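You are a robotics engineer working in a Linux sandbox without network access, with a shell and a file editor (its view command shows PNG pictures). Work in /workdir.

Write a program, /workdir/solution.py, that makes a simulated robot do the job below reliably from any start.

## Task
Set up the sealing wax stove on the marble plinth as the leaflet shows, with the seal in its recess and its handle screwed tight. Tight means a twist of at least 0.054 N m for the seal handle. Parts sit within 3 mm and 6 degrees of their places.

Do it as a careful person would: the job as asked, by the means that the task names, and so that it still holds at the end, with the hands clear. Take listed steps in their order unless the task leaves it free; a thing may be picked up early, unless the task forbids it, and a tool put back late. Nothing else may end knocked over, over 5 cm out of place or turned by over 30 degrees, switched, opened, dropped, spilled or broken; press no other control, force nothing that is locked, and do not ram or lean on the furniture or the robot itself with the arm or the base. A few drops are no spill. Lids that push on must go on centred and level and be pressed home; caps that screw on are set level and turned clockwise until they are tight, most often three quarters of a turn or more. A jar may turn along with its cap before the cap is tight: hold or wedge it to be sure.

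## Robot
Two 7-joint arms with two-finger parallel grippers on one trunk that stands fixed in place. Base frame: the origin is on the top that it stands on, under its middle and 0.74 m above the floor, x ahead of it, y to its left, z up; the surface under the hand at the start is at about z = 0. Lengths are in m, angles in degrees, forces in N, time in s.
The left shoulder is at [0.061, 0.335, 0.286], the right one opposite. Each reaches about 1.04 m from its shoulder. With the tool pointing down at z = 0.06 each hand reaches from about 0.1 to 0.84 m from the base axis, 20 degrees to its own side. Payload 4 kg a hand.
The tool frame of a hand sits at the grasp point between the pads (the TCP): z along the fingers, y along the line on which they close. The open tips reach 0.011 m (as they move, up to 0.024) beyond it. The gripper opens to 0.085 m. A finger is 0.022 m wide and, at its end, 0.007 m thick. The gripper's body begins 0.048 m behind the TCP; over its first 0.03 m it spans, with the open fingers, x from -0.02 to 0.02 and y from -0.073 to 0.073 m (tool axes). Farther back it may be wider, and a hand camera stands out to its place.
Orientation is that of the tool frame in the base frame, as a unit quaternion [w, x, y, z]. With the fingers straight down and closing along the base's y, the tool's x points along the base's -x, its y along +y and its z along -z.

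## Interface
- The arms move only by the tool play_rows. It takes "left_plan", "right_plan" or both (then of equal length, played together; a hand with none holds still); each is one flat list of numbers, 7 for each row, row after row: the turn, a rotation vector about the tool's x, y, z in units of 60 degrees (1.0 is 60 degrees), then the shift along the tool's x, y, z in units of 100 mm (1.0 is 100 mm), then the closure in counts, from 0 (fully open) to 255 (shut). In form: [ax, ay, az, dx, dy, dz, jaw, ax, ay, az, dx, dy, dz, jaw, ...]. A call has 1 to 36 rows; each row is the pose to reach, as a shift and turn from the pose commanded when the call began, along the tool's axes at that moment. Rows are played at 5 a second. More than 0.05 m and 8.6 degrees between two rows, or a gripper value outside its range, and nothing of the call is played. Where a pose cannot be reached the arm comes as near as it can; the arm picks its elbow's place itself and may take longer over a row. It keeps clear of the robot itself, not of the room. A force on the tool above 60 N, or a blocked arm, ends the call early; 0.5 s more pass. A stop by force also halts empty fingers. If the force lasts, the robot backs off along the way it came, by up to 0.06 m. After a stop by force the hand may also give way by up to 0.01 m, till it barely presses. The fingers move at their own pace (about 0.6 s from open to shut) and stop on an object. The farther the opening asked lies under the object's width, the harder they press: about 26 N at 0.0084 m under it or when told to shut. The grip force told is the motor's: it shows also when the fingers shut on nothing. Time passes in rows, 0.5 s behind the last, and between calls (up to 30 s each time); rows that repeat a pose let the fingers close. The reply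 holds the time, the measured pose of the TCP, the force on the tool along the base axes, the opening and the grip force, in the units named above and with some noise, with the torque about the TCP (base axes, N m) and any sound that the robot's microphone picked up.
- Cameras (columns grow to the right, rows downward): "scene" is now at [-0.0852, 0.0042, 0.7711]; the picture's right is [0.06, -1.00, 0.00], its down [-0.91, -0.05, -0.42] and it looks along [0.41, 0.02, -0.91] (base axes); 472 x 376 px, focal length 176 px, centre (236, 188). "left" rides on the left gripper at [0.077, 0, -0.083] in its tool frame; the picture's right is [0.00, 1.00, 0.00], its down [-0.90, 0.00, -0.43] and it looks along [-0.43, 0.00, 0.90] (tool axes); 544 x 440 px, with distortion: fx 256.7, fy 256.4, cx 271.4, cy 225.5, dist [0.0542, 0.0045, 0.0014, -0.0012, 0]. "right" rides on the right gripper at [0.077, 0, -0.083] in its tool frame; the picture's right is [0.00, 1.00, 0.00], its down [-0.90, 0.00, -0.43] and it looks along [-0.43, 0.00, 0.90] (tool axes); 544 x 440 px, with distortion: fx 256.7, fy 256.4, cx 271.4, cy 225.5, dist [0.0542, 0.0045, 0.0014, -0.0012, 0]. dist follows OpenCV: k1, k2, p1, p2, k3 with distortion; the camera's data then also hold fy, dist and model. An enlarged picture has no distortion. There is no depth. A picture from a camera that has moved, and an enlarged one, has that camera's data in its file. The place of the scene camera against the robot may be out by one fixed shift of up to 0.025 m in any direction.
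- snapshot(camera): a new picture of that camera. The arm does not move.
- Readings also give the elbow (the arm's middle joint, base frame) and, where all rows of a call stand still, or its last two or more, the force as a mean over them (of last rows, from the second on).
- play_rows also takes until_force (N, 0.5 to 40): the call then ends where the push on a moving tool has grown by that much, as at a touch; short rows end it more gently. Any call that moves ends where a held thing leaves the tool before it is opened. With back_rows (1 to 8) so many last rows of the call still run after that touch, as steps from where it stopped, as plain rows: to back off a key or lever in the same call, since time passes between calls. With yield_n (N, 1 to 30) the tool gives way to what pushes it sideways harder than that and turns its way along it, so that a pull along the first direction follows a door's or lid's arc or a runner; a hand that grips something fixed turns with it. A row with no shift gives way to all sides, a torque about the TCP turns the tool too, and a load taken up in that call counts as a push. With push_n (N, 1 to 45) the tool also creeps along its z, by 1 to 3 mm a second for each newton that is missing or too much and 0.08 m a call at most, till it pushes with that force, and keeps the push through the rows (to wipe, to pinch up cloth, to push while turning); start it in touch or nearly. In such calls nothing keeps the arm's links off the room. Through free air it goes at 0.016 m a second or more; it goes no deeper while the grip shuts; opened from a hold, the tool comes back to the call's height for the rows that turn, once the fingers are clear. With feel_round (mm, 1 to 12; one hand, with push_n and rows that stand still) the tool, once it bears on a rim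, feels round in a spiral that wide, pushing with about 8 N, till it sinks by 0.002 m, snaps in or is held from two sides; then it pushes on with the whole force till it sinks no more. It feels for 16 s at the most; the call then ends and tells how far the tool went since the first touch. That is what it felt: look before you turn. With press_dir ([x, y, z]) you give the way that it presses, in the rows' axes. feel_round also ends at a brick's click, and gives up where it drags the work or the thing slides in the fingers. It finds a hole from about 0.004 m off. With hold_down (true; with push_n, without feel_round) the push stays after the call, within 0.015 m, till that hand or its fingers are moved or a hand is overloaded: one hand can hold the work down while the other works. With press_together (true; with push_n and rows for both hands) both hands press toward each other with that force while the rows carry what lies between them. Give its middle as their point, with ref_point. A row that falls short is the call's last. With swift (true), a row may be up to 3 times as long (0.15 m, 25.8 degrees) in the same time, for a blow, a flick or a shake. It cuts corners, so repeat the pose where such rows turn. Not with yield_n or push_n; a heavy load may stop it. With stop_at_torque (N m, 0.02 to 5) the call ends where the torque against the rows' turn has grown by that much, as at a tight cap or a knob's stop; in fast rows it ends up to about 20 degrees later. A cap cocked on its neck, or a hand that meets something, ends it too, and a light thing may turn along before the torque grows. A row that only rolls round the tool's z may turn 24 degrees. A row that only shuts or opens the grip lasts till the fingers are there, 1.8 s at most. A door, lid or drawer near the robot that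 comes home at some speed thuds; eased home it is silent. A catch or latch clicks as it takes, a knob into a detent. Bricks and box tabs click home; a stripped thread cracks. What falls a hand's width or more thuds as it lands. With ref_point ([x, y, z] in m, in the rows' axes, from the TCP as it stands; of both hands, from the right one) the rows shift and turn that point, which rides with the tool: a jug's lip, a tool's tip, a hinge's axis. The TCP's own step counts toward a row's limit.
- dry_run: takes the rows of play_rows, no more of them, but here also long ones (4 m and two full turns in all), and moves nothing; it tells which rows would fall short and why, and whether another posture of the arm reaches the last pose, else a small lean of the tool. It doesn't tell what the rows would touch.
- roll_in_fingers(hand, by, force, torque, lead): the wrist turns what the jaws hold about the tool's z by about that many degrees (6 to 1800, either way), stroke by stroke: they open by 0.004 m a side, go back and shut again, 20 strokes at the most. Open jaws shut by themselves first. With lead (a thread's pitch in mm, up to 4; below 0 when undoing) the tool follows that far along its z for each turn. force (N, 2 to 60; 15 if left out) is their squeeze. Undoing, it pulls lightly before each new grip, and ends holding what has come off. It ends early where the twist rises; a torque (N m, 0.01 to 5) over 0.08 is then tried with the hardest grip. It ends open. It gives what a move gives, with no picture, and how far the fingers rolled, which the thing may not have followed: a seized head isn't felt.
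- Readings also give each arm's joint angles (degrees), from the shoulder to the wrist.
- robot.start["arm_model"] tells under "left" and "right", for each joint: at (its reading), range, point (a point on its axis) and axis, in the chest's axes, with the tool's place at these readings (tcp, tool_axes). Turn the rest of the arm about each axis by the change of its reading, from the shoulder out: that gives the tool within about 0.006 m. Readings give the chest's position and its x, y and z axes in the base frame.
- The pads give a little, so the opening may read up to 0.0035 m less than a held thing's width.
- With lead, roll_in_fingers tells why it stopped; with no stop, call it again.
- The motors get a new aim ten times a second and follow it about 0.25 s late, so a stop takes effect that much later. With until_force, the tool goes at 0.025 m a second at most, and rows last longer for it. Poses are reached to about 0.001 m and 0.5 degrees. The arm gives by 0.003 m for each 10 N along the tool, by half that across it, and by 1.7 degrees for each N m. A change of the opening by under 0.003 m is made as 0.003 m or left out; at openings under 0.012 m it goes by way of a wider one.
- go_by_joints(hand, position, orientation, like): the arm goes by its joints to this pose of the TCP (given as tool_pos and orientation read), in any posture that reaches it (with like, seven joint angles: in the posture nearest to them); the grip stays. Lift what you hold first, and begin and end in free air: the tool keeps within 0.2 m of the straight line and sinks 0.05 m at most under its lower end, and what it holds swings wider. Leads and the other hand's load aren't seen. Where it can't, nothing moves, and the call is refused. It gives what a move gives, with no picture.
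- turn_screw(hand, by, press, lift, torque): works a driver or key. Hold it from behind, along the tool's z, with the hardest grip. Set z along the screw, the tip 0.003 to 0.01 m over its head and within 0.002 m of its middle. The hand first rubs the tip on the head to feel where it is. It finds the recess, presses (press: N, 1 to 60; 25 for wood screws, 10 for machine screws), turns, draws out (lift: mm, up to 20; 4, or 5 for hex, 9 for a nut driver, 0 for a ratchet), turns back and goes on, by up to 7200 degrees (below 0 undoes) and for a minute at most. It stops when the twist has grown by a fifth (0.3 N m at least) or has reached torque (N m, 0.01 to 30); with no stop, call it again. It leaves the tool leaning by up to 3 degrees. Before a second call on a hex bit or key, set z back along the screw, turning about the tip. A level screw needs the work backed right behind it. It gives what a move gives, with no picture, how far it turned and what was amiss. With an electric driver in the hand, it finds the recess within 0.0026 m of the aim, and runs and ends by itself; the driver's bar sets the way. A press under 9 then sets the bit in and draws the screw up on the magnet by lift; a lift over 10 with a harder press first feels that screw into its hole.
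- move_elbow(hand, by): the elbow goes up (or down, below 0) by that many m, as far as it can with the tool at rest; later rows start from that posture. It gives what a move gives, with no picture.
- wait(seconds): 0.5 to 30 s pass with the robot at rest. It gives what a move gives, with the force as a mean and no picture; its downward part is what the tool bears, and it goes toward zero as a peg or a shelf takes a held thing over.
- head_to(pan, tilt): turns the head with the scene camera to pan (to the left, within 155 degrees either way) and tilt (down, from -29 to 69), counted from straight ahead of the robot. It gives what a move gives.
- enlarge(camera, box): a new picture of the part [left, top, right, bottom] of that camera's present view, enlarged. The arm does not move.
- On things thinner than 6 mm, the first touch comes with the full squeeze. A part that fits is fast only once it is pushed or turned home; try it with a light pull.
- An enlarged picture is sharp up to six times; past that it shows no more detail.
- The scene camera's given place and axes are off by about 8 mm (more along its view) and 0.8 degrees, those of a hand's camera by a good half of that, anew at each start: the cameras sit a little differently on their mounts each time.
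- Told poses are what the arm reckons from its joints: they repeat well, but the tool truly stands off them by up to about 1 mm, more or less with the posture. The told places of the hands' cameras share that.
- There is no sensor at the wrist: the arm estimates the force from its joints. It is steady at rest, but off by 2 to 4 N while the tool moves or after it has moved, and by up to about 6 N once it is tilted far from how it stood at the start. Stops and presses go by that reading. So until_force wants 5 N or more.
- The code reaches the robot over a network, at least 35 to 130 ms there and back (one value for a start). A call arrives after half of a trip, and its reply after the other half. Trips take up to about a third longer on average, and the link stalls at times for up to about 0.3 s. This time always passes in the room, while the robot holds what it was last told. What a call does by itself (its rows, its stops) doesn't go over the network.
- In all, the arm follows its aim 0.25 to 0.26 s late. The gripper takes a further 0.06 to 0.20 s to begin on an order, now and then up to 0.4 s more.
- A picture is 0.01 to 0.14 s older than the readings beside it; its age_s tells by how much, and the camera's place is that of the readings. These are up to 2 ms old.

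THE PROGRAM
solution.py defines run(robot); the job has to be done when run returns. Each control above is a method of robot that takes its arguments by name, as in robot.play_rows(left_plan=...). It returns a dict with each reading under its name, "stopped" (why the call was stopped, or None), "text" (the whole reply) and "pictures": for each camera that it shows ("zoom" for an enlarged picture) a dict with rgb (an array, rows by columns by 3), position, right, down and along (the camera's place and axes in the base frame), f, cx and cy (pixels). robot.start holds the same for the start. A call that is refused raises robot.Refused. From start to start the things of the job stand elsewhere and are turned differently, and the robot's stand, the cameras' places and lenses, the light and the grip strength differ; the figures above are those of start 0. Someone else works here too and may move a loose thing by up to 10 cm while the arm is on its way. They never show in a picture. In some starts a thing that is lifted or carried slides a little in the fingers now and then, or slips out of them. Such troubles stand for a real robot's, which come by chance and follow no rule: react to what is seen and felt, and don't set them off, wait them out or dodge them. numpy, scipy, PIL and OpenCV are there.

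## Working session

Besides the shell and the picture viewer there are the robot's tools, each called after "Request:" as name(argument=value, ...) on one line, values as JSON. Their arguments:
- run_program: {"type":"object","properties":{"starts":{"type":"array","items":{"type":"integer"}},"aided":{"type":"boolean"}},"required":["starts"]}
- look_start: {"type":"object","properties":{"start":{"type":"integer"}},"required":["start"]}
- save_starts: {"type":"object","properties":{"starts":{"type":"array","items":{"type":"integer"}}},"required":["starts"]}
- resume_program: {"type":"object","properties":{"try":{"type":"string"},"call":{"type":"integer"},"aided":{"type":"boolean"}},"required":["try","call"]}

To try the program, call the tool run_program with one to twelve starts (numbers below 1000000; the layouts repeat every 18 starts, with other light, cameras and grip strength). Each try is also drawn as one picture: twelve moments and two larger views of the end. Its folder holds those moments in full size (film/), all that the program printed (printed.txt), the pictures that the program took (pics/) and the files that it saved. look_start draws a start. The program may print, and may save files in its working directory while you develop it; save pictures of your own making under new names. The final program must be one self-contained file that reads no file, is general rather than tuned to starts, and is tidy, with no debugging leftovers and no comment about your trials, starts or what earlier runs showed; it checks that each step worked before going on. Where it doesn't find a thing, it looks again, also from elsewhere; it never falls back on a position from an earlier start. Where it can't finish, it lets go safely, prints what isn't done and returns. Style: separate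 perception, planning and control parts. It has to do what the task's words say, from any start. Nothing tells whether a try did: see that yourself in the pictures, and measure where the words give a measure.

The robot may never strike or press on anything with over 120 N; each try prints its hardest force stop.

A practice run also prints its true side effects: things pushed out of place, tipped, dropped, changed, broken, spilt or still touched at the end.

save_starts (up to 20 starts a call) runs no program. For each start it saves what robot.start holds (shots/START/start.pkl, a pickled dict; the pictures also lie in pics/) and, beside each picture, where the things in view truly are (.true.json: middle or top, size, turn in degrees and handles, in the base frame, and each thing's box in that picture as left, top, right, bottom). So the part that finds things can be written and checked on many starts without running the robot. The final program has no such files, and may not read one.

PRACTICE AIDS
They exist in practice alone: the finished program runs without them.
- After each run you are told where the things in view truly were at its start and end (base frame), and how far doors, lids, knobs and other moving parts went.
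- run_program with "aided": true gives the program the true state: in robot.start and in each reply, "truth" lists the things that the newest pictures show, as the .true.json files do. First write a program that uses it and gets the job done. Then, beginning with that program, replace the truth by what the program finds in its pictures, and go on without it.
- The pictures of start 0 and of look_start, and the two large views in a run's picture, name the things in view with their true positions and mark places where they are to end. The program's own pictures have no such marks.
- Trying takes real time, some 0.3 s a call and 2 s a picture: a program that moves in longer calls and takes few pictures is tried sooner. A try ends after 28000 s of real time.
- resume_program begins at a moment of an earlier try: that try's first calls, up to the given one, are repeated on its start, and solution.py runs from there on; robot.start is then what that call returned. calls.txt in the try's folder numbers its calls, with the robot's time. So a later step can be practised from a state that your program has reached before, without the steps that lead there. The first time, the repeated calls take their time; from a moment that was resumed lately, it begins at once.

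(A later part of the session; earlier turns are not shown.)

View /workdir/dev/v.png

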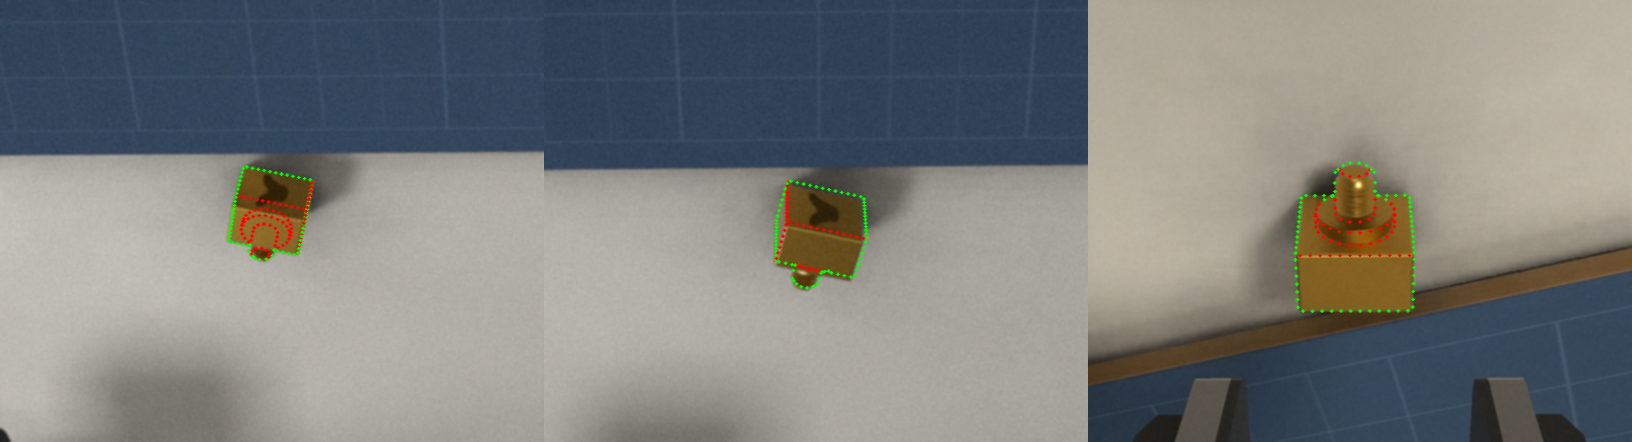

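```bash
cd /workdir && wc -l src/*.py && cat src/25_scene.py
```

```text
  408 src/10_geometry.py
  269 src/20_perception.py
  218 src/25_scene.py
  477 src/30_planning.py
  207 src/40_control.py
  378 src/50_job.py
 1957 total


# The heights (mm) at which parts rest on these, and in the plinth's holes; a pillar's pin hangs down into its holder.
FLOORS = {PLINTH: [(PLINTH.solids[0], 35), (PLINTH.holes[1], 29)] + [(hole, 26) for hole in PLINTH.holes[2:]],
          STAND: [(STAND.solids[0], 23)], REST: [(REST.solids[0], 23)], HOLDER: [(HOLDER.solids[0], 13)]}
# The leaflet leans back behind the board. Along its foot run the upright lines of its sides, frames and grey panel.
LEAFLET_FACE, LEAFLET_WIDTH = at(158, 0, 0) @ turn(Y, 27), 420
LEAFLET_LINES = [210, 200, 0, -57, -172, -200, -210]  # mm to the left of its middle
PLAIN = 0.58  # a fit with this much support leaves no doubt


class Scene:
    """What is known to be on the table, and how to find a thing among the rest."""

    def __init__(self):
        self.board, self.leaflet, self.things = None, None, []

    def find_board(self, views):
        """Places the board and its fittings; tells whether the views bear them out."""
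        points = []
        for view in views:
            blue = ((view.likeness(BLUE) > 0.5) * view.open).astype(np.uint8)
            rows, columns = np.nonzero(cv2.morphologyEx(blue, cv2.MORPH_OPEN, np.ones((15, 15))))
            points.append(view.onto_level(np.c_[columns, rows], BOARD_TOP))
        middle, size, angle = cv2.minAreaRect(np.vstack(points)[:, :2].astype(np.float32))
        guess = shift([*middle, 0]) @ turn(Z, wrap(angle + 90 * (size[0] > size[1]), 180))
        pose = fit(BOARD, guess, views, (30, 30, 0.5, 0.1, 0.1, 3)).pose

        def score(board):
            return np.mean([max(view.slide(shape, board @ place, 8 * MM)[0] for view in views)
                            for shape, place in FITTINGS])

        self.board = Thing(BOARD, max((pose, pose @ turn(Z, 180)), key=score))
        self.things = [Thing(shape, self.board.pose @ place) for shape, place in FITTINGS]
        self.leaflet = self.find_leaflet(views)
        return score(self.board.pose)

    def find_leaflet(self, views):
        """Places the leaflet by its upright lines; if they don't show, it counts as filling all its possible room."""
        face = shift(self.board.pose[:3, 3]) @ LEAFLET_FACE
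        strip = carry(face, np.array(list(product([0], range(-400, 401), range(30, 70, 3)))) * MM)
        lines = np.zeros(797)
        for view in views:
            pixels = view.project(strip)
            grey = np.where(view.shows(pixels), np.log(sample(view.rgb, pixels).mean(1) + 25), np.nan).reshape(801, -1)
            lines = np.maximum(lines, np.nan_to_num(np.tanh(abs(grey[4:] - grey[:-4]) / 0.06)).mean(1))
        middles = np.arange(-150, 151)
        scores = lines[398 + middles[:, None] + LEAFLET_LINES].mean(1)
        middle, doubt = (middles[scores.argmax()], 8) if scores.max() > 0.2 else (0, 110)
        body = Block(WHITE, (40, LEAFLET_WIDTH + 2 * doubt, 300), at(20, 0, 150))
        return Thing(Shape("leaflet", [body]), face @ at(0, middle, 0))

    def record(self, thing, pose, views):
        thing.pose, thing.views = pose, views
        self.things = self.others(thing) + [thing]

    def others(self, *left_out):
        return [thing for thing in self.things if thing not in left_out]

    def on_board(self, points, margin=0.0):
        local = carry(inverse(self.board.pose), points)
        return (abs(local[..., :2]) < BOARD.solids[0].half[:2] - margin).all(-1)

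    def on_table(self, points):
        """Whether the points are on the table, and not where the leaflet stands."""
        x, y, _ = np.moveaxis(points - self.board.pose[:3, 3], -1, 0)
        behind = (x > 0.165) & (abs(points[..., 1] - self.leaflet.middle[1]) < (LEAFLET_WIDTH / 2 + 15) * MM)
        return (x > -0.37) & (x < 0.35) & (abs(y) < 0.8) & ~behind

    def floors(self, points):
        """The height of the table, or of the board or a flat top on it, under each point."""
        heights = BOARD_TOP * self.on_board(points)
        for thing in self.things:
            for solid, height in FLOORS.get(thing.shape, []):
                local = carry(inverse(thing.pose), points) * [1, 1, 0] + (20 if thing.shape is PLINTH else 9) * MM * Z
                heights = np.where(solid.distance(local) < 0, height * MM, heights)
        return heights

    def seats(self, shape):
        """The poses in which the shape would sit in the plinth, or on what is seated there."""
        return [thing.pose @ place for thing in self.things if thing.shape is PLINTH
                for seated, place in STEPS if seated is shape]

    def near_step(self, point, radius):
        """Whether the floor's height changes within radius of the point."""
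        around = point + np.array([carry(turn(Z, yaw), (radius + 3 * MM) * X) for yaw in range(0, 360, 20)])
        return np.ptp(self.floors(np.vstack([around, point]))) > 0

    def patches(self, colour, radius, view, others):
        """The pixels that look most like a patch of this colour and radius (mm), and belong to none of the others."""
        grid = np.stack(np.meshgrid(*map(np.arange, view.size)), -1)
        places = view.onto_level(grid, BOARD_TOP)
        free = view.open * (self.on_board(places, 3 * MM) if colour == WHITE else self.on_table(places))
        for other in others:
            for solid in other.shape.solids:
                if solid.colour == colour or (solid.colour, colour) == (TAN, BRASS):
                    corners = view.project(carry(other.pose, solid.surface(0.01)))
                    cv2.fillConvexPoly(free, cv2.convexHull(corners.astype(np.int32)), 0)
        free = cv2.erode(free, np.ones((5, 5)))
        size = radius * MM * view.scale(places[tuple(view.size[::-1] // 2)])
        likeness = cv2.morphologyEx(view.likeness(colour), cv2.MORPH_CLOSE, np.ones((int(0.8 * size) | 1,) * 2)) * free
        response = cv2.GaussianBlur(likeness, (0, 0), 0.6 * size) - cv2.GaussianBlur(likeness, (0, 0), 1.3 * size)
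        peaks = (response >= cv2.dilate(response, np.ones((int(size) | 1,) * 2))) & (response > 0.06)
        return grid[peaks][np.argsort(-response[peaks])[:7]]

    def guesses(self, shape, view, pixel, step):
        """The poses in which the shape may lie with its mark at this pixel."""
        mark, place = np.array(shape.mark[1]) * MM, view.onto_level(pixel, 2 * BOARD_TOP)
        floor = self.floors(place) if shape is not PLINTH else BOARD_TOP
        leans = shape.leans if self.near_step(place, 1.5 * shape.radius) else ()
        for tilt, spin in [*product(shape.rests, [0]), *leans]:
            rest = turn(Y, -tilt) @ turn(Z, spin)
            height = floor + carry(rest, mark)[2] - carry(rest, shape.skin)[:, 2].min()
            period = 360 if tilt % 180 else 360 / shape.order if shape.order else step
            for yaw in spread(0, period, step):
                yield shift(view.onto_level(pixel, height)) @ turn(Z, yaw) @ rest @ shift(-mark)

    def free_places(self, view, others):
        """Places 25 mm apart all over the floors in view, where none of the others is."""
        grid = np.array(list(product(span(-0.05, 0.7, 0.025), span(-0.9, 0.9, 0.025), [0])))
        grid = grid[self.on_table(grid) & view.shows(view.project(grid))]
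        grid[:, 2] = self.floors(grid)
        return grid[np.min([other.distance(grid + 10 * MM * Z) for other in others], 0) > 4 * MM]

    def spot(self, shape, views, others):
        """Rough poses at which the shape may be, the likeliest first."""
        (colours, _, radius), found, step = shape.mark, [], 9 if shape is PLINTH else 24
        for view in views:
            groups = [self.guesses(shape, view, pixel, step)
                      for colour in colours for pixel in self.patches(colour, radius, view, others)]
            if shape is TEA_LIGHT:  # only its outline tells it from the white table and plinth
                groups.append(map(shift, self.free_places(view, others)))
            for guesses in groups:
                slides = [(*view.slide(shape, guess, 0.6 * shape.radius), guess) for guess in guesses]
                score, offset, guess = max(slides, key=lambda slide: slide[0])
                found.append((score, shift(offset) @ guess))
        distinct = []
        for _, pose in sorted(found, key=lambda entry: -entry[0]):
            middle = carry(pose, shape.middle)
            if all(length(middle - carry(other, shape.middle)) > min(shape.radius, 0.03) for other in distinct):
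                distinct.append(pose)
        return distinct

    def recognise(self, shape, rough, views, others):
        """How the shape lies near a rough pose, whichever way round, by enlarged views of that place."""
        mark = np.array(shape.mark[1]) * MM
        pixel = views[-1].project(carry(rough, mark))
        guesses = list(self.guesses(shape, views[-1], pixel, 6 if shape is PLINTH else 12))
        reach = 6 * MM + 0.2 * shape.radius
        scores = [sum(view.slide(shape, guess, reach)[0] for view in views) for guess in guesses]
        ranked = [guesses[k] for k in np.argsort(scores)[::-1]]
        tilts = [round(guess[2, 2], 2) for guess in ranked]
        best = [guess for k, guess in enumerate(ranked) if tilts[:k].count(tilts[k]) < 2]
        best += [seat for seat in self.seats(shape) if length(views[-1].project(carry(seat, mark)) - pixel)
                 < shape.radius * views[-1].scale(seat[:3, 3])]

        def merit(found):
            return np.mean([support * view.explained(shape, found.pose, others)
                            for view, support in zip(views, found.support)])

        return max((self.settle(shape, guess, views, others) for guess in [rough] + best), key=merit)

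    def settle(self, shape, guess, views, others):
        """Fits a thing at rest: flat on its floor, unless it leans on something or is caught up on it."""
        reach = 6 * MM + 0.2 * shape.radius
        if shape is PLINTH:
            guess = shift([*guess[:2, 3], BOARD_TOP]) @ turn(Z, heading(guess[:3, 0]))
            close = fit(shape, guess, views, (3, 3, 0.5, 0.2, 0.2, 2), 0, others)
            far = fit(shape, guess, views, (20, 20, 0.5, 0.2, 0.2, 15), reach, others)
            return far if far.support[-1] > close.support[-1] + 0.08 else close
        free = Thing(shape, fit(shape, guess, views, (20, 20, 2, 8, 8, 15), reach, others).pose)
        rest = shape.nearest_rest(free.pose[2, :3])
        axis, lean = aligning(free.pose[:3, :3] @ rest, Z)
        flat = Thing(shape, turn_about(free.middle, axis, lean) @ free.pose)
        flat = fit(shape, self.landed(flat, views[-1]), views, (20, 20, 0.4, 0.3, 0.3, 10), 3 * MM, others)
        if not self.may_lean(free, others):
            return flat
        leaning = fit(shape, self.landed(free, views[-1]), views, (20, 20, 0.4, 3, 3, 10), 3 * MM, others)
        nearly_level = rest[2] == 1 and np.radians(lean) * shape.girth < 0.75 * BOARD_TOP
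        found = leaning if leaning.support[-1] > flat.support[-1] + (0.1 if nearly_level else -0.03) else flat
        caught = found
        for _ in range(3 * (found.support[-1] < PLAIN + 0.1)):
            caught = fit(shape, caught.pose, views, (20, 20, 20, 15, 15, 15), 6 * MM, others)
        return caught if caught.support[-1] > max(0.45, found.support[-1] + 0.12) else found

    def landed(self, thing, view):
        """The thing's pose, moved along the line of sight until it rests on a floor."""
        drop = min(np.unique(self.floors(carry(thing.pose, thing.shape.skin))) - thing.bottom, key=abs)
        ray = thing.middle - view.eye
        return shift(ray * drop / min(ray[2], -0.5 * length(ray)) * (abs(drop) < 14 * MM)) @ thing.pose

    def may_lean(self, thing, others):
        """Whether there is a step or another thing for it to lean on."""
        skin = carry(thing.pose, thing.shape.skin)
        return self.near_step(thing.middle, thing.shape.radius) or any(
            other.distance(skin).min() < 4 * MM for other in others)

    @staticmethod
    def right_way_round(shape, found, view):
        """The fit, with a tea light turned end for end if the face in view says so: its top has the wick."""
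        facing = unit(view.eye - carry(found.pose, shape.middle)) @ found.pose[:3, 2]
        if shape is not TEA_LIGHT or abs(facing) < 0.35:
            return found
        top_in_view = found.pose if facing > 0 else found.pose @ shape.end_for_end
        has_wick = view.speck(carry(top_in_view, WICK)) > 0.1
        return found._replace(pose=top_in_view if has_wick else top_in_view @ shape.end_for_end)

    def is_real(self, shape, found, view, others, expected):
        """Whether the view bears a fit out, and it takes up no other thing's room."""
        skin = carry(found.pose, shape.skin)
        inside = max(np.mean(other.distance(skin) < -2 * MM) for other in others)
        if shape is TEA_LIGHT and found.pose[2, 2] < 0.5 and any(
                shape.misfit(seat, found.pose)[0] < 8 * MM for seat in self.seats(shape)):
            return False  # without a wick, that is the empty ring
        if expected:
            return found.support[-1] > 0.28 and inside < 0.1
        in_view = view.shows(view.project(skin)).mean() > (0.3 if shape is PLINTH else 0.7)
        return found.support[-1] > (0.4 if shape is HEAD else 0.48) and inside < 0.1 and in_view
```

```bash
cd /workdir && cat src/10_geometry.py && cat src/20_perception.py
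```

```text
"""Sets up the sealing wax stove as its leaflet shows.

The file has five parts: shapes, perception, planning, control and the job itself.
Lengths are in metres (shape tables in millimetres), angles in degrees, poses 4 x 4 matrices.
"""
from collections import namedtuple
from contextlib import suppress
from dataclasses import dataclass, field
from functools import cached_property, lru_cache
from itertools import islice, product

import cv2
import numpy as np
from scipy.spatial import ConvexHull
from scipy.spatial.transform import Rotation

MM = 1e-3
X, Y, Z = np.eye(3)


# ======================================================================================
# Shapes: poses, solids, and the things of the job
# ======================================================================================

def shift(offset):
    pose = np.eye(4)
    pose[:3, 3] = offset
    return pose


def at(x, y, z):
    return shift(np.array([x, y, z]) * MM)


def turn(axis, degrees=1.0):
    """The pose that turns about axis by degrees times the length of axis."""
    pose = np.eye(4)
    pose[:3, :3] = cv2.Rodrigues(np.radians(np.asarray(axis, float) * degrees))[0]
    return pose


def turn_about(point, axis, degrees=1.0):
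    return shift(point) @ turn(axis, degrees) @ shift(-np.asarray(point))


def inverse(pose):
    result = np.eye(4)
    result[:3, :3] = pose[:3, :3].T
    result[:3, 3] = -pose[:3, 3] @ pose[:3, :3]
    return result


def carry(pose, points):
    return points @ pose[:3, :3].T + pose[:3, 3]


def length(vectors):
    return np.sqrt(np.square(vectors).sum(-1))


def unit(vectors):
    return vectors / (length(vectors)[..., None] + 1e-12)


def angle_between(a, b):
    return np.degrees(np.arccos(np.clip((unit(a) * unit(b)).sum(-1), -1, 1)))


def rotation_vector(pose):
    return Rotation.from_matrix(pose[..., :3, :3]).as_rotvec(degrees=True)


def heading(vector):
    return np.degrees(np.arctan2(vector[..., 1], vector[..., 0]))


def wrap(degrees, period=360.0):
    return (degrees + period / 2) % period - period / 2


def aligning(a, b):
    """The axis and angle of the least turn that brings direction a onto direction b."""
    axis = np.cross(a, b)
    if length(axis) < 1e-9:
        axis = np.cross(a, X if abs(a[0]) < 0.9 else Y)
    return unit(axis), angle_between(a, b)


def spread(low, high, spacing):
    """The middles of equal cells, about spacing long, between low and high."""
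    count = max(1, round((high - low) / spacing))
    return low + (np.arange(count) + 0.5) * (high - low) / count


def span(low, high, spacing):
    """Equal steps, spacing long at most, from low to high."""
    return np.linspace(low, high, int(np.ceil((high - low) / spacing)) + 1)


class Solid:
    """A simple body within a shape. An edge point has a tangent and the normals of two faces."""

    def __init__(self, colour, frame):
        self.colour, self.frame, self.into = colour, frame, inverse(frame)

    def distance(self, points):
        return self.own_distance(carry(self.into, points))

    def edges(self, eye):
        points, *directions = self.own_edges(carry(self.into, eye))
        return [carry(self.frame, points)] + [d @ self.frame[:3, :3].T for d in directions]

    def surface(self, spacing):
        points = self.own_surface(spacing)
        return carry(self.frame, points)


def outside(a, b):
    """The distance from a corner's two faces, given the signed distance from each."""
    return np.where((a > 0) & (b > 0), np.hypot(a, b), np.maximum(a, b))


class Round(Solid):
    """A body turned about its z, from (z, radius) pairs."""

    def __init__(self, colour, profile, frame=np.eye(4)):
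        super().__init__(colour, frame)
        self.z, self.r = np.array(profile, float).T * MM

    def own_distance(self, p):
        radial = np.hypot(p[..., 0], p[..., 1]) - np.interp(p[..., 2], self.z, self.r)
        return outside(radial, np.maximum(self.z[0] - p[..., 2], p[..., 2] - self.z[-1]))

    def side(self, z, phi):
        """Points of the turned side, with the slope's direction and the normal at them."""
        k = np.clip(np.searchsorted(self.z, z) - 1, 0, len(self.z) - 2)
        slope = (np.diff(self.r) / np.diff(self.z))[k][:, None]
        out = np.stack([np.cos(phi), np.sin(phi), 0 * phi], 1)
        points = out * np.interp(z, self.z, self.r)[:, None] + np.outer(z, Z)
        return points, unit(out * slope + Z), unit(out - slope * Z)

    def ring(self, k):
        """The edge points round the profile's kth corner, and whether that is one of the two rims."""
        count = int(np.clip(self.r[k] / MM * 3, 10, 48))
        phi = spread(0, 2 * np.pi, 2 * np.pi / count)
        (points, _, below), (_, _, above) = (self.side(np.full(count, self.z[k] + d), phi) for d in (-1e-7, 1e-7))
        rim = np.full(count, k in (0, len(self.z) - 1))
        if rim[0]:
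            above = np.tile(Z if k else -Z, (count, 1))
        return points, unit(np.cross(Z, below)), below, above, rim

    @cached_property
    def rings(self):
        return [np.concatenate(column) for column in zip(*map(self.ring, range(len(self.z))))]

    def own_edges(self, eye):
        *rings, rim = self.rings
        facing = [((eye - rings[0]) * normals).sum(1) > 0 for normals in rings[2:]]
        rings = [column[rim | (facing[0] != facing[1])] for column in rings]
        z = spread(self.z[0], self.z[-1], 2 * MM)
        radius = np.interp(z, self.z, self.r)
        slope = (np.interp(z + 1e-6, self.z, self.r) - radius) / 1e-6
        cosine = (radius + slope * (eye[2] - z)) / (np.hypot(eye[0], eye[1]) + 1e-9)
        z, half = z[abs(cosine) < 0.9], np.arccos(cosine[abs(cosine) < 0.9])
        points, tangents, normals = self.side(np.r_[z, z], np.arctan2(eye[1], eye[0]) + np.r_[half, -half])
        lean = 0.01 * unit(eye - points)
        limbs = (points, tangents, normals + lean, normals - lean)
        return [np.vstack(pair) for pair in zip(rings, limbs)]

    def own_surface(self, spacing):
        rings = [(z, np.interp(z, self.z, self.r)) for z in np.union1d(self.z, span(*self.z[[0, -1]], spacing))]
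        rings += [(self.z[end], r) for end in (0, -1) for r in spread(0, self.r[end], spacing)]
        return np.array([(r * np.cos(phi), r * np.sin(phi), z) for z, r in rings
                         for phi in spread(0, 2 * np.pi, min(spacing / r, np.pi / 4))])


class Block(Solid):
    """A box about the origin of its frame, with the edges along its z rounded."""

    def __init__(self, colour, size, frame, rounding=0.0):
        super().__init__(colour, frame)
        self.half, self.rounding = np.array(size, float) * MM / 2, rounding * MM

    def own_distance(self, p):
        x, y = (abs(p[..., k]) - self.half[k] + self.rounding for k in (0, 1))
        return outside(outside(x, y) - self.rounding, abs(p[..., 2]) - self.half[2])

    @cached_property
    def creases(self):
        rows = []
        for along, a, b in ((X, Y, Z), (Y, X, Z), (Z, X, Y))[:2 if self.rounding else 3]:
            reach = self.half @ along - self.rounding
            for sa, sb, t in product((-1, 1), (-1, 1), spread(-reach, reach, max(2 * MM, reach / 12))):
                rows.append(((sa * a + sb * b) * self.half + t * along, along, sa * a, sb * b))
        return list(np.array(rows).transpose(1, 0, 2))

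    def own_edges(self, eye):
        return self.creases

    def own_surface(self, spacing):
        points = np.array(list(product(*(span(-half, half, spacing) for half in self.half))))
        points = points[(abs(points) > self.half - 1e-6).any(1)]
        core = np.clip(points[:, :2], self.rounding - self.half[:2], self.half[:2] - self.rounding)
        beyond = points[:, :2] - core
        points[:, :2] = core + unit(beyond) * np.minimum(length(beyond), self.rounding)[:, None]
        return points


@dataclass(eq=False)
class Shape:
    """Solids less holes.

    order: how often it repeats about its z (0: every turn looks alike).
    mark: the colours that give it away in a picture, with that patch's middle and radius.
    rests: the tilts about its y at which it lies on a level floor.
    leans: (tilt, spin about its z) pairs in which it may lean on a step.
    reversible: whether its two ends are alike.
    """
    name: str
    solids: list
    holes: list = field(default_factory=list)
    order: int = 1
    mark: tuple = None
    rests: tuple = (0,)
    leans: tuple = ()
    reversible: bool = False

    def distance(self, points):
        result = np.min([solid.distance(points) for solid in self.solids], 0)
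        for hole in self.holes:
            result = np.maximum(result, -hole.distance(points))
        return result

    @cached_property
    def skin(self):
        """Points all over the surface, closer together on the smaller solids."""
        sizes = [length(np.ptp(solid.surface(1.0), axis=0)) for solid in self.solids]
        return np.vstack([solid.surface(max(4 * MM, size / 12)) for solid, size in zip(self.solids, sizes)])

    @cached_property
    def corners(self):
        """The corners of the box round it."""
        return np.array(list(product(*zip(self.skin.min(0), self.skin.max(0)))))

    @cached_property
    def middle(self):
        return self.corners.mean(0)

    @cached_property
    def radius(self):
        return length(self.skin - self.middle).max()

    @cached_property
    def girth(self):
        return 2 * length(self.skin[:, :2]).max()

    @cached_property
    def end_for_end(self):
        return turn_about(self.middle, X, 180)

    def misfit(self, a, b):
        """How far two poses of the shape lie apart, and by what angle, taking those that look alike as one."""
        change = inverse(a) @ b
        tilt = angle_between(change[:3, 2], Z)
        spin = abs(wrap(heading(change[:3, 0]), 360 / self.order)) if self.order else 0
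        return length(carry(change, self.middle) - self.middle), max(spin, min(tilt, 180 - tilt * self.reversible))

    def nearest_rest(self, up):
        """Of the shape's own directions that point up when it rests, the nearest to up."""
        spins = range(0, 360, 360 // self.order) if self.order else [heading(up)]
        ups = [carry(turn(Z, spin) @ turn(Y, tilt), Z) for tilt, spin in product(self.rests, spins)]
        return max(ups, key=lambda rest: rest @ up)

    def edges(self, eye):
        """The edge points that show from eye: points, tangents, outward, colours, on the outline."""
        columns = []
        for solid in self.solids + self.holes:
            points, tangents, first, second = solid.edges(eye)
            hollow = solid in self.holes
            first = -first if hollow else first
            facing = [np.einsum("ij,ij->i", normal, eye - points) > 0 for normal in (first, second)]
            shown = facing[1] & (second[:, 2] ** 2 > 0.9) if hollow else facing[0] | facing[1]
            outline = facing[0] != facing[1]
            for other in self.solids:
                if not hollow and other is not solid and other.colour == solid.colour:
                    outline[outline] = ~meets(other, points[outline], points[outline] - eye)
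            colours = np.full(len(points), solid.colour)
            columns.append([c[shown] for c in (points, tangents, first + second, colours, outline)])
        columns = [np.concatenate(column) for column in zip(*columns)]
        shown = ~meets(self, columns[0], eye - columns[0])
        return [column[shown] for column in columns]


def meets(body, points, directions):
    """Which of the rays from the points run into the body."""
    return body.distance(points[:, None] + unit(directions)[:, None] * RAY_STEPS[:, None]).min(1) < -0.1 * MM


RAY_STEPS = np.r_[0.5, 1, 2, 3.5, np.arange(5, 30, 3), np.arange(32, 115, 6)] * MM
BLUE, WHITE, DARK, BRASS, WOOD, TAN, PURPLE, MIRROR = range(8)

# The plinth's own frame: x runs from the ring to the recess, z = 0 is its underside.
RING_X, RECESS_X, PLINTH_TOP = -35, 52, 24
CORNERS = [(-21, -21), (-21, 21), (21, 21), (21, -21)]
BOARD_TOP = 11 * MM

BOARD = Shape("board", [Block(BLUE, (280, 800, 11), at(0, 0, 5.5))])
HOLDER = Shape("pillar holder", [Block(TAN, (30, 30, 12), at(0, 0, 6), 3)], [Round(TAN, [(2, 3.4), (12, 3.4)])])
STAND = Shape("plate stand", [Block(TAN, (36, 36, 12), at(0, 0, 6), 3)])
REST = Shape("spoon rest", [Block(TAN, (60, 60, 12), at(0, 0, 6), 3)], [Round(TAN, [(0, 14.4), (12, 14.4)])])
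PEG = Shape("peg", [Round(TAN, [(0, 3.5), (13, 3.5)])])
# What is built onto the board, in the board's own frame.
FITTINGS = [(HOLDER, at(x, y, 11)) for x, y in product((-80, -10), (240, 300))]
FITTINGS += [(STAND, at(20, 160, 11)), (REST, at(30, -260, 11)), (PEG, at(-76, -248, 11))]

PLINTH = Shape(
    "plinth",
    [Block(WHITE, (170, 100, 24), at(0, 0, 12), 8),
     Round(BRASS, [(24, 21.8), (29, 21.8)], at(RING_X, 0, 0)),
     Block(PURPLE, (24.9, 24.9, 0.1), at(RECESS_X, 0, 17.95))],
    [Round(BRASS, [(24, 19.6), (29, 19.6)], at(RING_X, 0, 0)),
     Block(WHITE, (24.9, 24.9, 6), at(RECESS_X, 0, 21))]
    + [Round(WHITE, [(14, 3.4), (24, 3.4)], at(RING_X + x, y, 0)) for x, y in CORNERS],
    mark=([WHITE], (0, 0, 24), 55))
TEA_LIGHT = Shape(
    "tea light",
    [Round(MIRROR, [(0, 19), (15.9, 18.99)]), Round(WHITE, [(15.9, 19), (16, 19)])],
    order=0, mark=([WHITE], (0, 0, 16), 19), rests=(0, 90, 180), leans=((10, 0), (20, 0)))
WICK = 17.5 * MM * Z
PILLAR = Shape(
    "pillar",
    [Round(BRASS, [(0, 2), (1.5, 3), (9, 3)]), Round(BRASS, [(9, 6), (57, 6)]),
     Round(BRASS, [(57, 3), (64.5, 3), (66, 2)])],
    order=0, mark=([BRASS], (0, 0, 33), 9), rests=(0, 90, 180), leans=((75, 0), (60, 0)), reversible=True)
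PLATE = Shape(
    "plate", [Block(DARK, (58, 58, 8), at(0, 0, 4), 4)],
    [Round(DARK, [(0, 14.4), (8, 14.4)])] + [Round(DARK, [(0, 3.74), (8, 3.74)], at(x, y, 0)) for x, y in CORNERS],
    order=4, mark=([DARK], (0, 0, 8), 30), leans=((15, 0),))
SPOON = Shape(
    "spoon",
    [Round(BRASS, [(-9.1, 7.9), (-5.2, 12.2), (0, 13.6)]), Round(BRASS, [(0, 18), (2.1, 18)]),
     Round(BRASS, [(0, 1.9), (22.8, 1.9)], at(-16, 0, 2.3) @ turn(Y, -74.7)),
     Round(WOOD, [(37.7, 4.5), (50, 6.2), (82.8, 6.2), (88, 4)], at(0, 0, 8.7) @ turn(Y, -90))],
    mark=([PURPLE, BRASS], (0, 0, 3), 12), rests=(9, 191), leans=((0, 0), (17, 0), (40, 0), (-20, 0)))
HEAD = Shape(
    "seal head",
    [Block(BRASS, (24, 24, 14), at(0, 0, 7)), Round(BRASS, [(14, 8.3), (17, 8.3)]),
     Round(BRASS, [(17, 4.15), (25.8, 4.15), (27, 3)])],
    order=4, mark=([BRASS], (0, 0, 9), 13), rests=(0, 90, 125, 180), leans=((20, 45), (35, 0), (65, 0)))
HANDLE = Shape(
    "seal handle",
    [Round(BRASS, [(0, 9.3), (13.9, 9.3)]),
     Round(WOOD, [(13.9, 8.5), (24, 6.2), (32, 8.7), (40, 11.2), (48, 14.1), (56, 14.45), (62, 14.45),
                  (66, 14.1), (70, 11.2), (75, 3.9)])],
    order=0, mark=([WOOD], (0, 0, 52), 15), rests=(0, 84), leans=((74, 0), (96, 0)))

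# The leaflet's steps: each part with its seat in the plinth's frame.
STEPS = [(TEA_LIGHT, at(RING_X, 0, 24))] + [(PILLAR, at(RING_X + x, y, 15)) for x, y in CORNERS]
< truncated lines 359-408 >
...tance(carry(inverse(self.pose), points))


# ======================================================================================
# Perception: fitting the shapes to the edges in the hand cameras' pictures
# ======================================================================================

# Tones are (brightness, red over blue, green over both) as logarithms, counted from the board's blue.
TONES = {
    BLUE: ((-2.0, -0.5, -0.12), (0.9, 0.28, 0.12)),
    WHITE: ((0.2, 0.33, -0.10), (3.0, 0.92, 0.10)),
    DARK: ((-3.0, 0.25, -0.12), (0.3, 0.85, 0.10)),
    BRASS: ((-2.0, 0.10, 0.11), (3.0, 4.00, 2.00)),
    WOOD: ((-2.0, 0.85, -0.16), (0.7, 1.90, 0.04)),
    TAN: ((0.0, 0.90, 0.02), (3.0, 1.70, 0.17)),
    PURPLE: ((-2.0, -0.2, -2.00), (1.0, 0.90, -0.20)),
    MIRROR: ((-9.0, -9.0, -9.00), (9.0, 9.00, 9.00)),
}
TONE_SOFTNESS = np.array([0.4, 0.16, 0.06], np.float32)
CAMERA_MOUNT = at(77, 0, -83) @ turn(Y, -25.4) @ turn(Z, 90)
PICTURE_SIZE, PICTURE_MIDDLE = np.array([544, 440]), np.array([271.4, 225.5])
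PICTURE_FOCAL, PICTURE_BULGE = 256.5, 0.0542

Edges = namedtuple("Edges", "points pixels normals colours outline weights")


def tones(rgb):
    red, green, blue = cv2.split(np.log(rgb + np.float32(4)))
    return cv2.merge([green, red - blue, green - (red + blue) / 2])


def board_blue(rgb):
    """The tone of the board in a picture of which it fills a good part."""
    all_tones = tones(cv2.blur(rgb.astype(np.float32), (3, 3))).reshape(-1, 3)
    return np.median(all_tones[all_tones[:, 1] < np.percentile(all_tones[:, 1], 8) + 0.15], 0)


def sample(image, pixels):
    flat = pixels.astype(np.float32).reshape(len(pixels), -1, 2)
    values = cv2.remap(image, flat, None, cv2.INTER_LINEAR, borderMode=cv2.BORDER_REPLICATE)
    return values.reshape(pixels.shape[:-1] + image.shape[2:])


def contrast(a, b):
    """How plainly two colours differ, from 0 to 1."""
    difference = length(a - b) / (length(a + b) / 2 + 30)
    return difference ** 2 / (difference ** 2 + 0.1 ** 2)


@dataclass
class Camera:
    """What is learnt about a hand's camera: its pose on the tool and the board's tone in it."""
    mount: np.ndarray
    blue: np.ndarray = None

    def box(self, tool, point, radius):
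        """The part of the picture that shows a ball about point, or None if that is out of view."""
        x, y, depth = carry(inverse(tool @ self.mount), point)
        if depth < 0.03:
            return None
        slant = np.array([x, y]) / depth
        middle = PICTURE_MIDDLE + PICTURE_FOCAL * slant * (1 + PICTURE_BULGE * slant @ slant)
        size = PICTURE_FOCAL * radius / depth
        if (middle < size / 2).any() or (middle > PICTURE_SIZE - size / 2).any():
            return None
        half = np.clip(size * (1 + slant @ slant / 2), 37, 180) * np.array([1.23, 1])
        middle = np.clip(middle, half + 1, PICTURE_SIZE - half - 1)
        return [*(middle - half), *(middle + half)]


class View:
    """An enlarged picture, with the pose of the camera that took it."""

    def __init__(self, picture, camera, tool, gap=None):
        self.pose = tool @ camera.mount
        self.eye, self.into = self.pose[:3, 3], inverse(self.pose)
        self.focal, self.centre = float(picture["f"]), np.array([picture["cx"], picture["cy"]], float)
        self.rgb = cv2.GaussianBlur(picture["rgb"].astype(np.float32), (0, 0), 0.8)
        self.size, self.blue, self.maps = np.array(self.rgb.shape[1::-1]), camera.blue, {}
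        self.open = np.ones(self.rgb.shape[:2], np.uint8)
        for solid in fingers(gap) + PALM[:1] if gap is not None else []:
            corners = self.project(carry(tool, solid.surface(1.0)))
            cv2.fillConvexPoly(self.open, cv2.convexHull(corners.astype(np.int32)), 0)
        self.open = cv2.erode(self.open, np.ones((7, 7), np.uint8))

    def project(self, points):
        local = carry(self.into, points)
        return self.focal * local[..., :2] / np.maximum(local[..., 2:], 0.01) + self.centre

    def onto_level(self, pixels, height):
        """Where the rays of the pixels meet a level."""
        slant = (np.asarray(pixels) - self.centre) / self.focal
        rays = slant @ self.pose[:3, :2].T + self.pose[:3, 2]
        return self.eye + rays * (height - self.eye[2]) / np.minimum(rays[..., 2:], -0.05)

    def scale(self, point):
        """Pixels a metre at this point."""
        return self.focal / max(carry(self.into, point)[2], 0.01)

    def shows(self, pixels):
        column, row = np.clip(pixels, 0, self.size - 1).astype(int).T
        return ((pixels > 2) & (pixels < self.size - 3)).all(1) & (self.open[row, column] > 0)

    def likeness(self, colour):
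        """How much each pixel looks like the colour, from 0 to 1."""
        if colour not in self.maps:
            low, high = np.array(TONES[colour], np.float32)
            tone = tones(self.rgb) - self.blue
            inside = np.minimum(tone - low, high - tone) / TONE_SOFTNESS
            self.maps[colour] = np.clip(inside.min(2) + 0.5, 0, 1).astype(np.float32)
        return self.maps[colour]

    @cached_property
    def glare(self):
        """How far each pixel is washed out to white, as polished metal may be."""
        return np.clip((self.rgb[..., :2].min(2) - 225) / 20, 0, 1)

    def speck(self, point):
        """By what share the darkest spot close to the point is darker than what lies round it."""
        offsets = np.array(list(product(np.arange(-6, 6.1, 0.25), repeat=2)))
        patch = sample(self.rgb, self.project(point) + offsets * MM * self.scale(point)).mean(1).reshape(49, 49)
        patch = cv2.GaussianBlur(patch, (0, 0), 1)
        filled = cv2.morphologyEx(patch, cv2.MORPH_CLOSE, np.ones((13, 13)))
        return (1 - patch / filled)[12:-12, 12:-12].max()

    def own_colour(self, colours, pixels):
        result = np.zeros(pixels.shape[:-1], np.float32)
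        for colour in set(colours):
            result[colours == colour] = sample(self.likeness(colour), pixels[colours == colour])
        return result

    def edges(self, shape, pose, others=()):
        """The shape's edge points that should show in this picture."""
        points, tangents, outward, colours, outline = shape.edges(carry(inverse(pose), self.eye))
        points, tangents, outward = carry(pose, points), tangents @ pose[:3, :3].T, outward @ pose[:3, :3].T
        pixels = self.project(points)
        along, out = (self.project(points + MM * d) - pixels for d in (tangents, outward))
        normals = unit(along[:, ::-1] * [1, -1])
        normals *= np.where((normals * out).sum(1) < 0, -1, 1)[:, None]
        middle, shown = carry(pose, shape.middle), self.shows(pixels)
        for other in others:
            if length(other.middle - middle) < other.shape.radius + shape.radius + 0.06:
                shown[shown] = ~meets(other, points[shown], self.eye - points[shown])
        foreshortening = np.minimum(length(along) / (self.scale(middle) * MM), 1)
        weights = foreshortening * np.where(outline, 1, 0.4) * np.where(colours == MIRROR, 0.3, 1)
        return Edges(*(c[shown] for c in (points, pixels, normals, colours, outline, weights)))

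    def evidence(self, edges, pixels, side):
        """How well each edge point is borne out at the pixels, looking side pixels to either side."""
        step = side * edges.normals[:, None]
        inner, outer = pixels - step, pixels + step
        own, other = self.own_colour(edges.colours, inner), self.own_colour(edges.colours, outer)
        own = np.maximum(own, sample(self.glare, inner) * (edges.colours == BRASS)[:, None])
        colour = own * (1 - 0.5 * other * edges.outline[:, None])
        return contrast(sample(self.rgb, inner), sample(self.rgb, outer)) * (0.1 + 0.9 * colour)

    def slide(self, shape, pose, reach, others=()):
        """The best score of the shape when moved across the picture by up to reach, and that move."""
        edges, scale = self.edges(shape, pose, others), self.scale(carry(pose, shape.middle))
        if len(edges.points) < 12:
            return 0.0, np.zeros(3)
        edges = Edges(*(column[::1 + len(edges.points) // 130] for column in edges))
        side = max(1.5, min(0.06 * shape.radius, reach / 2) * scale)
        steps = side * np.arange(-(count := int(reach * scale / side + 0.5)), count + 1)
        moves = np.stack(np.meshgrid(steps, steps), -1).reshape(-1, 2)
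        scores = edges.weights @ self.evidence(edges, edges.pixels[:, None] + moves, side)
        scores *= (1 - 0.05 * (length(moves) / (reach * scale)) ** 2) / (edges.weights.sum() + 3)
        return scores.max(), self.pose[:3, :2] @ moves[scores.argmax()] / scale

    def nearest_edges(self, edges, reach):
        """For each edge point: how many pixels outward the picture's edge lies, and how plain it is."""
        count, side = int(reach / 0.6) + 2, 1.2
        offsets = 0.6 * np.arange(-count, count + 1)
        pixels = edges.pixels[:, None] + offsets[:, None] * edges.normals[:, None]
        across, along = side * edges.normals[:, None], 1.5 * edges.normals[:, None, ::-1] * [1, -1]
        inner, outer = (sum(sample(self.rgb, pixels + sign * across + k * along) for k in (-1, 0, 1)) / 3
                        for sign in (-1, 1))
        slope = length(inner - outer)
        peak = (slope[:, 1:-1] >= slope[:, :-2]) & (slope[:, 1:-1] > slope[:, 2:])
        plain = np.sqrt(contrast(inner, outer) * self.evidence(edges, pixels, 3.0))[:, 1:-1] * peak
        best = (plain * np.exp(-(offsets[1:-1] / reach) ** 2)).argmax(1)
        rows = np.arange(len(best))
        before, top, after = (slope[rows, best + k] for k in range(3))
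        fine = np.clip((before - after) / (2 * (before - 2 * top + after) - 1e-6), -0.5, 0.5)
        return offsets[best + 1] + 0.6 * fine, plain[rows, best]

    def support(self, shape, pose, others=()):
        """The share of the shape's edges that the picture shows where they should be."""
        edges = self.edges(shape, pose, others)
        if len(edges.points) < 12:
            return None
        near = max(1.0, 0.45 * MM * self.scale(carry(pose, shape.middle)))
        offsets, plain = self.nearest_edges(edges, 2 * near)
        return edges.weights @ (plain * np.exp(-(offsets / near) ** 2 / 2)) / (edges.weights.sum() + 3)

    @cached_property
    def ridges(self):
        """The pixels on the picture's edges, and how plain each is."""
        grey = np.log(cv2.GaussianBlur(self.rgb, (0, 0), 0.8).mean(2) + 25)
        slopes = [cv2.Sobel(grey, cv2.CV_32F, *order, scale=1 / 8) for order in ((1, 0), (0, 1))]
        steepness = np.hypot(*slopes)
        faintest = 1e4 * max(0.008, 2.5 * np.median(steepness))
        lines = cv2.Canny(*(np.int16(1e4 * slope) for slope in slopes), faintest, 1.7 * faintest, L2gradient=True)
        rows, columns = np.nonzero(lines * self.open)
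        return np.c_[columns, rows], np.tanh(steepness[rows, columns] / 0.025)

    def explained(self, shape, pose, others=()):
        """The share of the picture's edges of the shape's colour near it that the shape accounts for."""
        edges, middle = self.edges(shape, pose, others), carry(pose, shape.middle)
        pixels, plain = self.ridges
        coloured = cv2.dilate(self.likeness(shape.solids[0].colour), np.ones((5, 5)))[pixels[:, 1], pixels[:, 0]]
        near = (length(pixels - self.project(middle)) < 1.5 * shape.radius * self.scale(middle)) & (coloured > 0.5)
        offsets = (pixels[near, None] - edges.pixels) / (MM * self.scale(middle))
        across = (offsets * edges.normals).sum(2)
        match = np.exp(-(across / 0.8) ** 2 - (length(offsets) / 2.5) ** 4).max(1, initial=0)
        return plain[near] @ match / (plain[near].sum() + 1)


Fit = namedtuple("Fit", "pose support")


def fit(shape, guess, views, slack, reach=0.0, others=(), axes=np.eye(3)):
    """The pose near guess at which the shape's edges lie on those in the views.

    slack says how far the pose is likely to lie from guess: along the three axes (mm) and about
    them (degrees). All views but the last may be off by a shift of their own, as the arm is.
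    """
    pose, start = guess, carry(guess, shape.middle)
    shifts = np.array([view.slide(shape, guess, reach, others)[1] if reach else np.zeros(3) for view in views])
    pose, shifts = shift(shifts[-1]) @ pose, shifts - shifts[-1]
    stiffness = np.kron(np.eye(2), axes.T) / (np.asarray(slack) * np.repeat([MM, np.pi / 180], 3))[:, None]
    count = 3 + 3 * len(views)
    for width in np.array([2.2, 1.6, 1.1, 0.8, 0.6, 0.5]) * MM * (1 + shape.radius / 0.05):
        middle, sights = carry(pose, shape.middle), []
        for k, view in enumerate(views):
            edges = view.edges(shape, shift(shifts[k]) @ pose, others)
            if len(edges.points) >= 12:
                pixels = max(2.0, width * view.scale(middle))
                offsets, plain = view.nearest_edges(edges, pixels)
                gradient = np.stack([((view.project(edges.points + 1e-5 * axis) - edges.pixels) * edges.normals).sum(1)
                                     for axis in (X, Y, Z)], 1) / 1e-5
                rows = np.zeros((len(offsets), count + 3))
                rows[:, :6] = np.hstack([gradient, np.cross(edges.points - middle - shifts[k], gradient)])
                rows[:, 6 + 3 * k:9 + 3 * k] = gradient
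                weights = edges.weights * plain * 60 / (edges.weights.sum() + 30)
                sights.append((rows[:, :count], offsets, weights, pixels / 3))
        prior = np.eye(count) / (1.5 * MM)
        prior[:6, :6] = stiffness
        strayed = np.r_[middle - start, np.radians(rotation_vector(pose @ inverse(guess))), shifts[:-1].ravel()]
        step = np.zeros(count)
        for softness in (2, 1.4, 1, 1):
            normal, pull = prior.T @ prior, -prior.T @ prior @ strayed
            for rows, offsets, weights, noise in sights:
                weighted = rows.T * weights / (1 + ((offsets - rows @ step) / (softness * noise)) ** 2) ** 2
                normal, pull = normal + weighted @ rows, pull + weighted @ offsets
            step = np.linalg.solve(normal, pull)
        pose = shift(step[:3]) @ turn_about(middle, np.degrees(step[3:6])) @ pose
        shifts[:-1] += step[6:].reshape(-1, 3)
    supports = [view.support(shape, shift(offset) @ pose, others) for view, offset in zip(views, shifts)]
    return Fit(pose, [support or 0.0 for support in supports])


def calibrate(picture, camera, gap):
    """The camera's true pose on the tool, from where the open finger pads show in its picture."""
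    view = View(picture, camera, np.eye(4))
    shape = Shape("pads", pads(gap))
    guesses = [shift(depth * MM * view.pose[:3, 2]) for depth in range(-16, 17, 4)]
    found = max((fit(shape, guess, [view], (10, 10, 10, 0.5, 0.5, 0.5), 10 * MM) for guess in guesses),
                key=lambda found: found.support[0])
    return inverse(found.pose) @ camera.mount, found.support[0]
```

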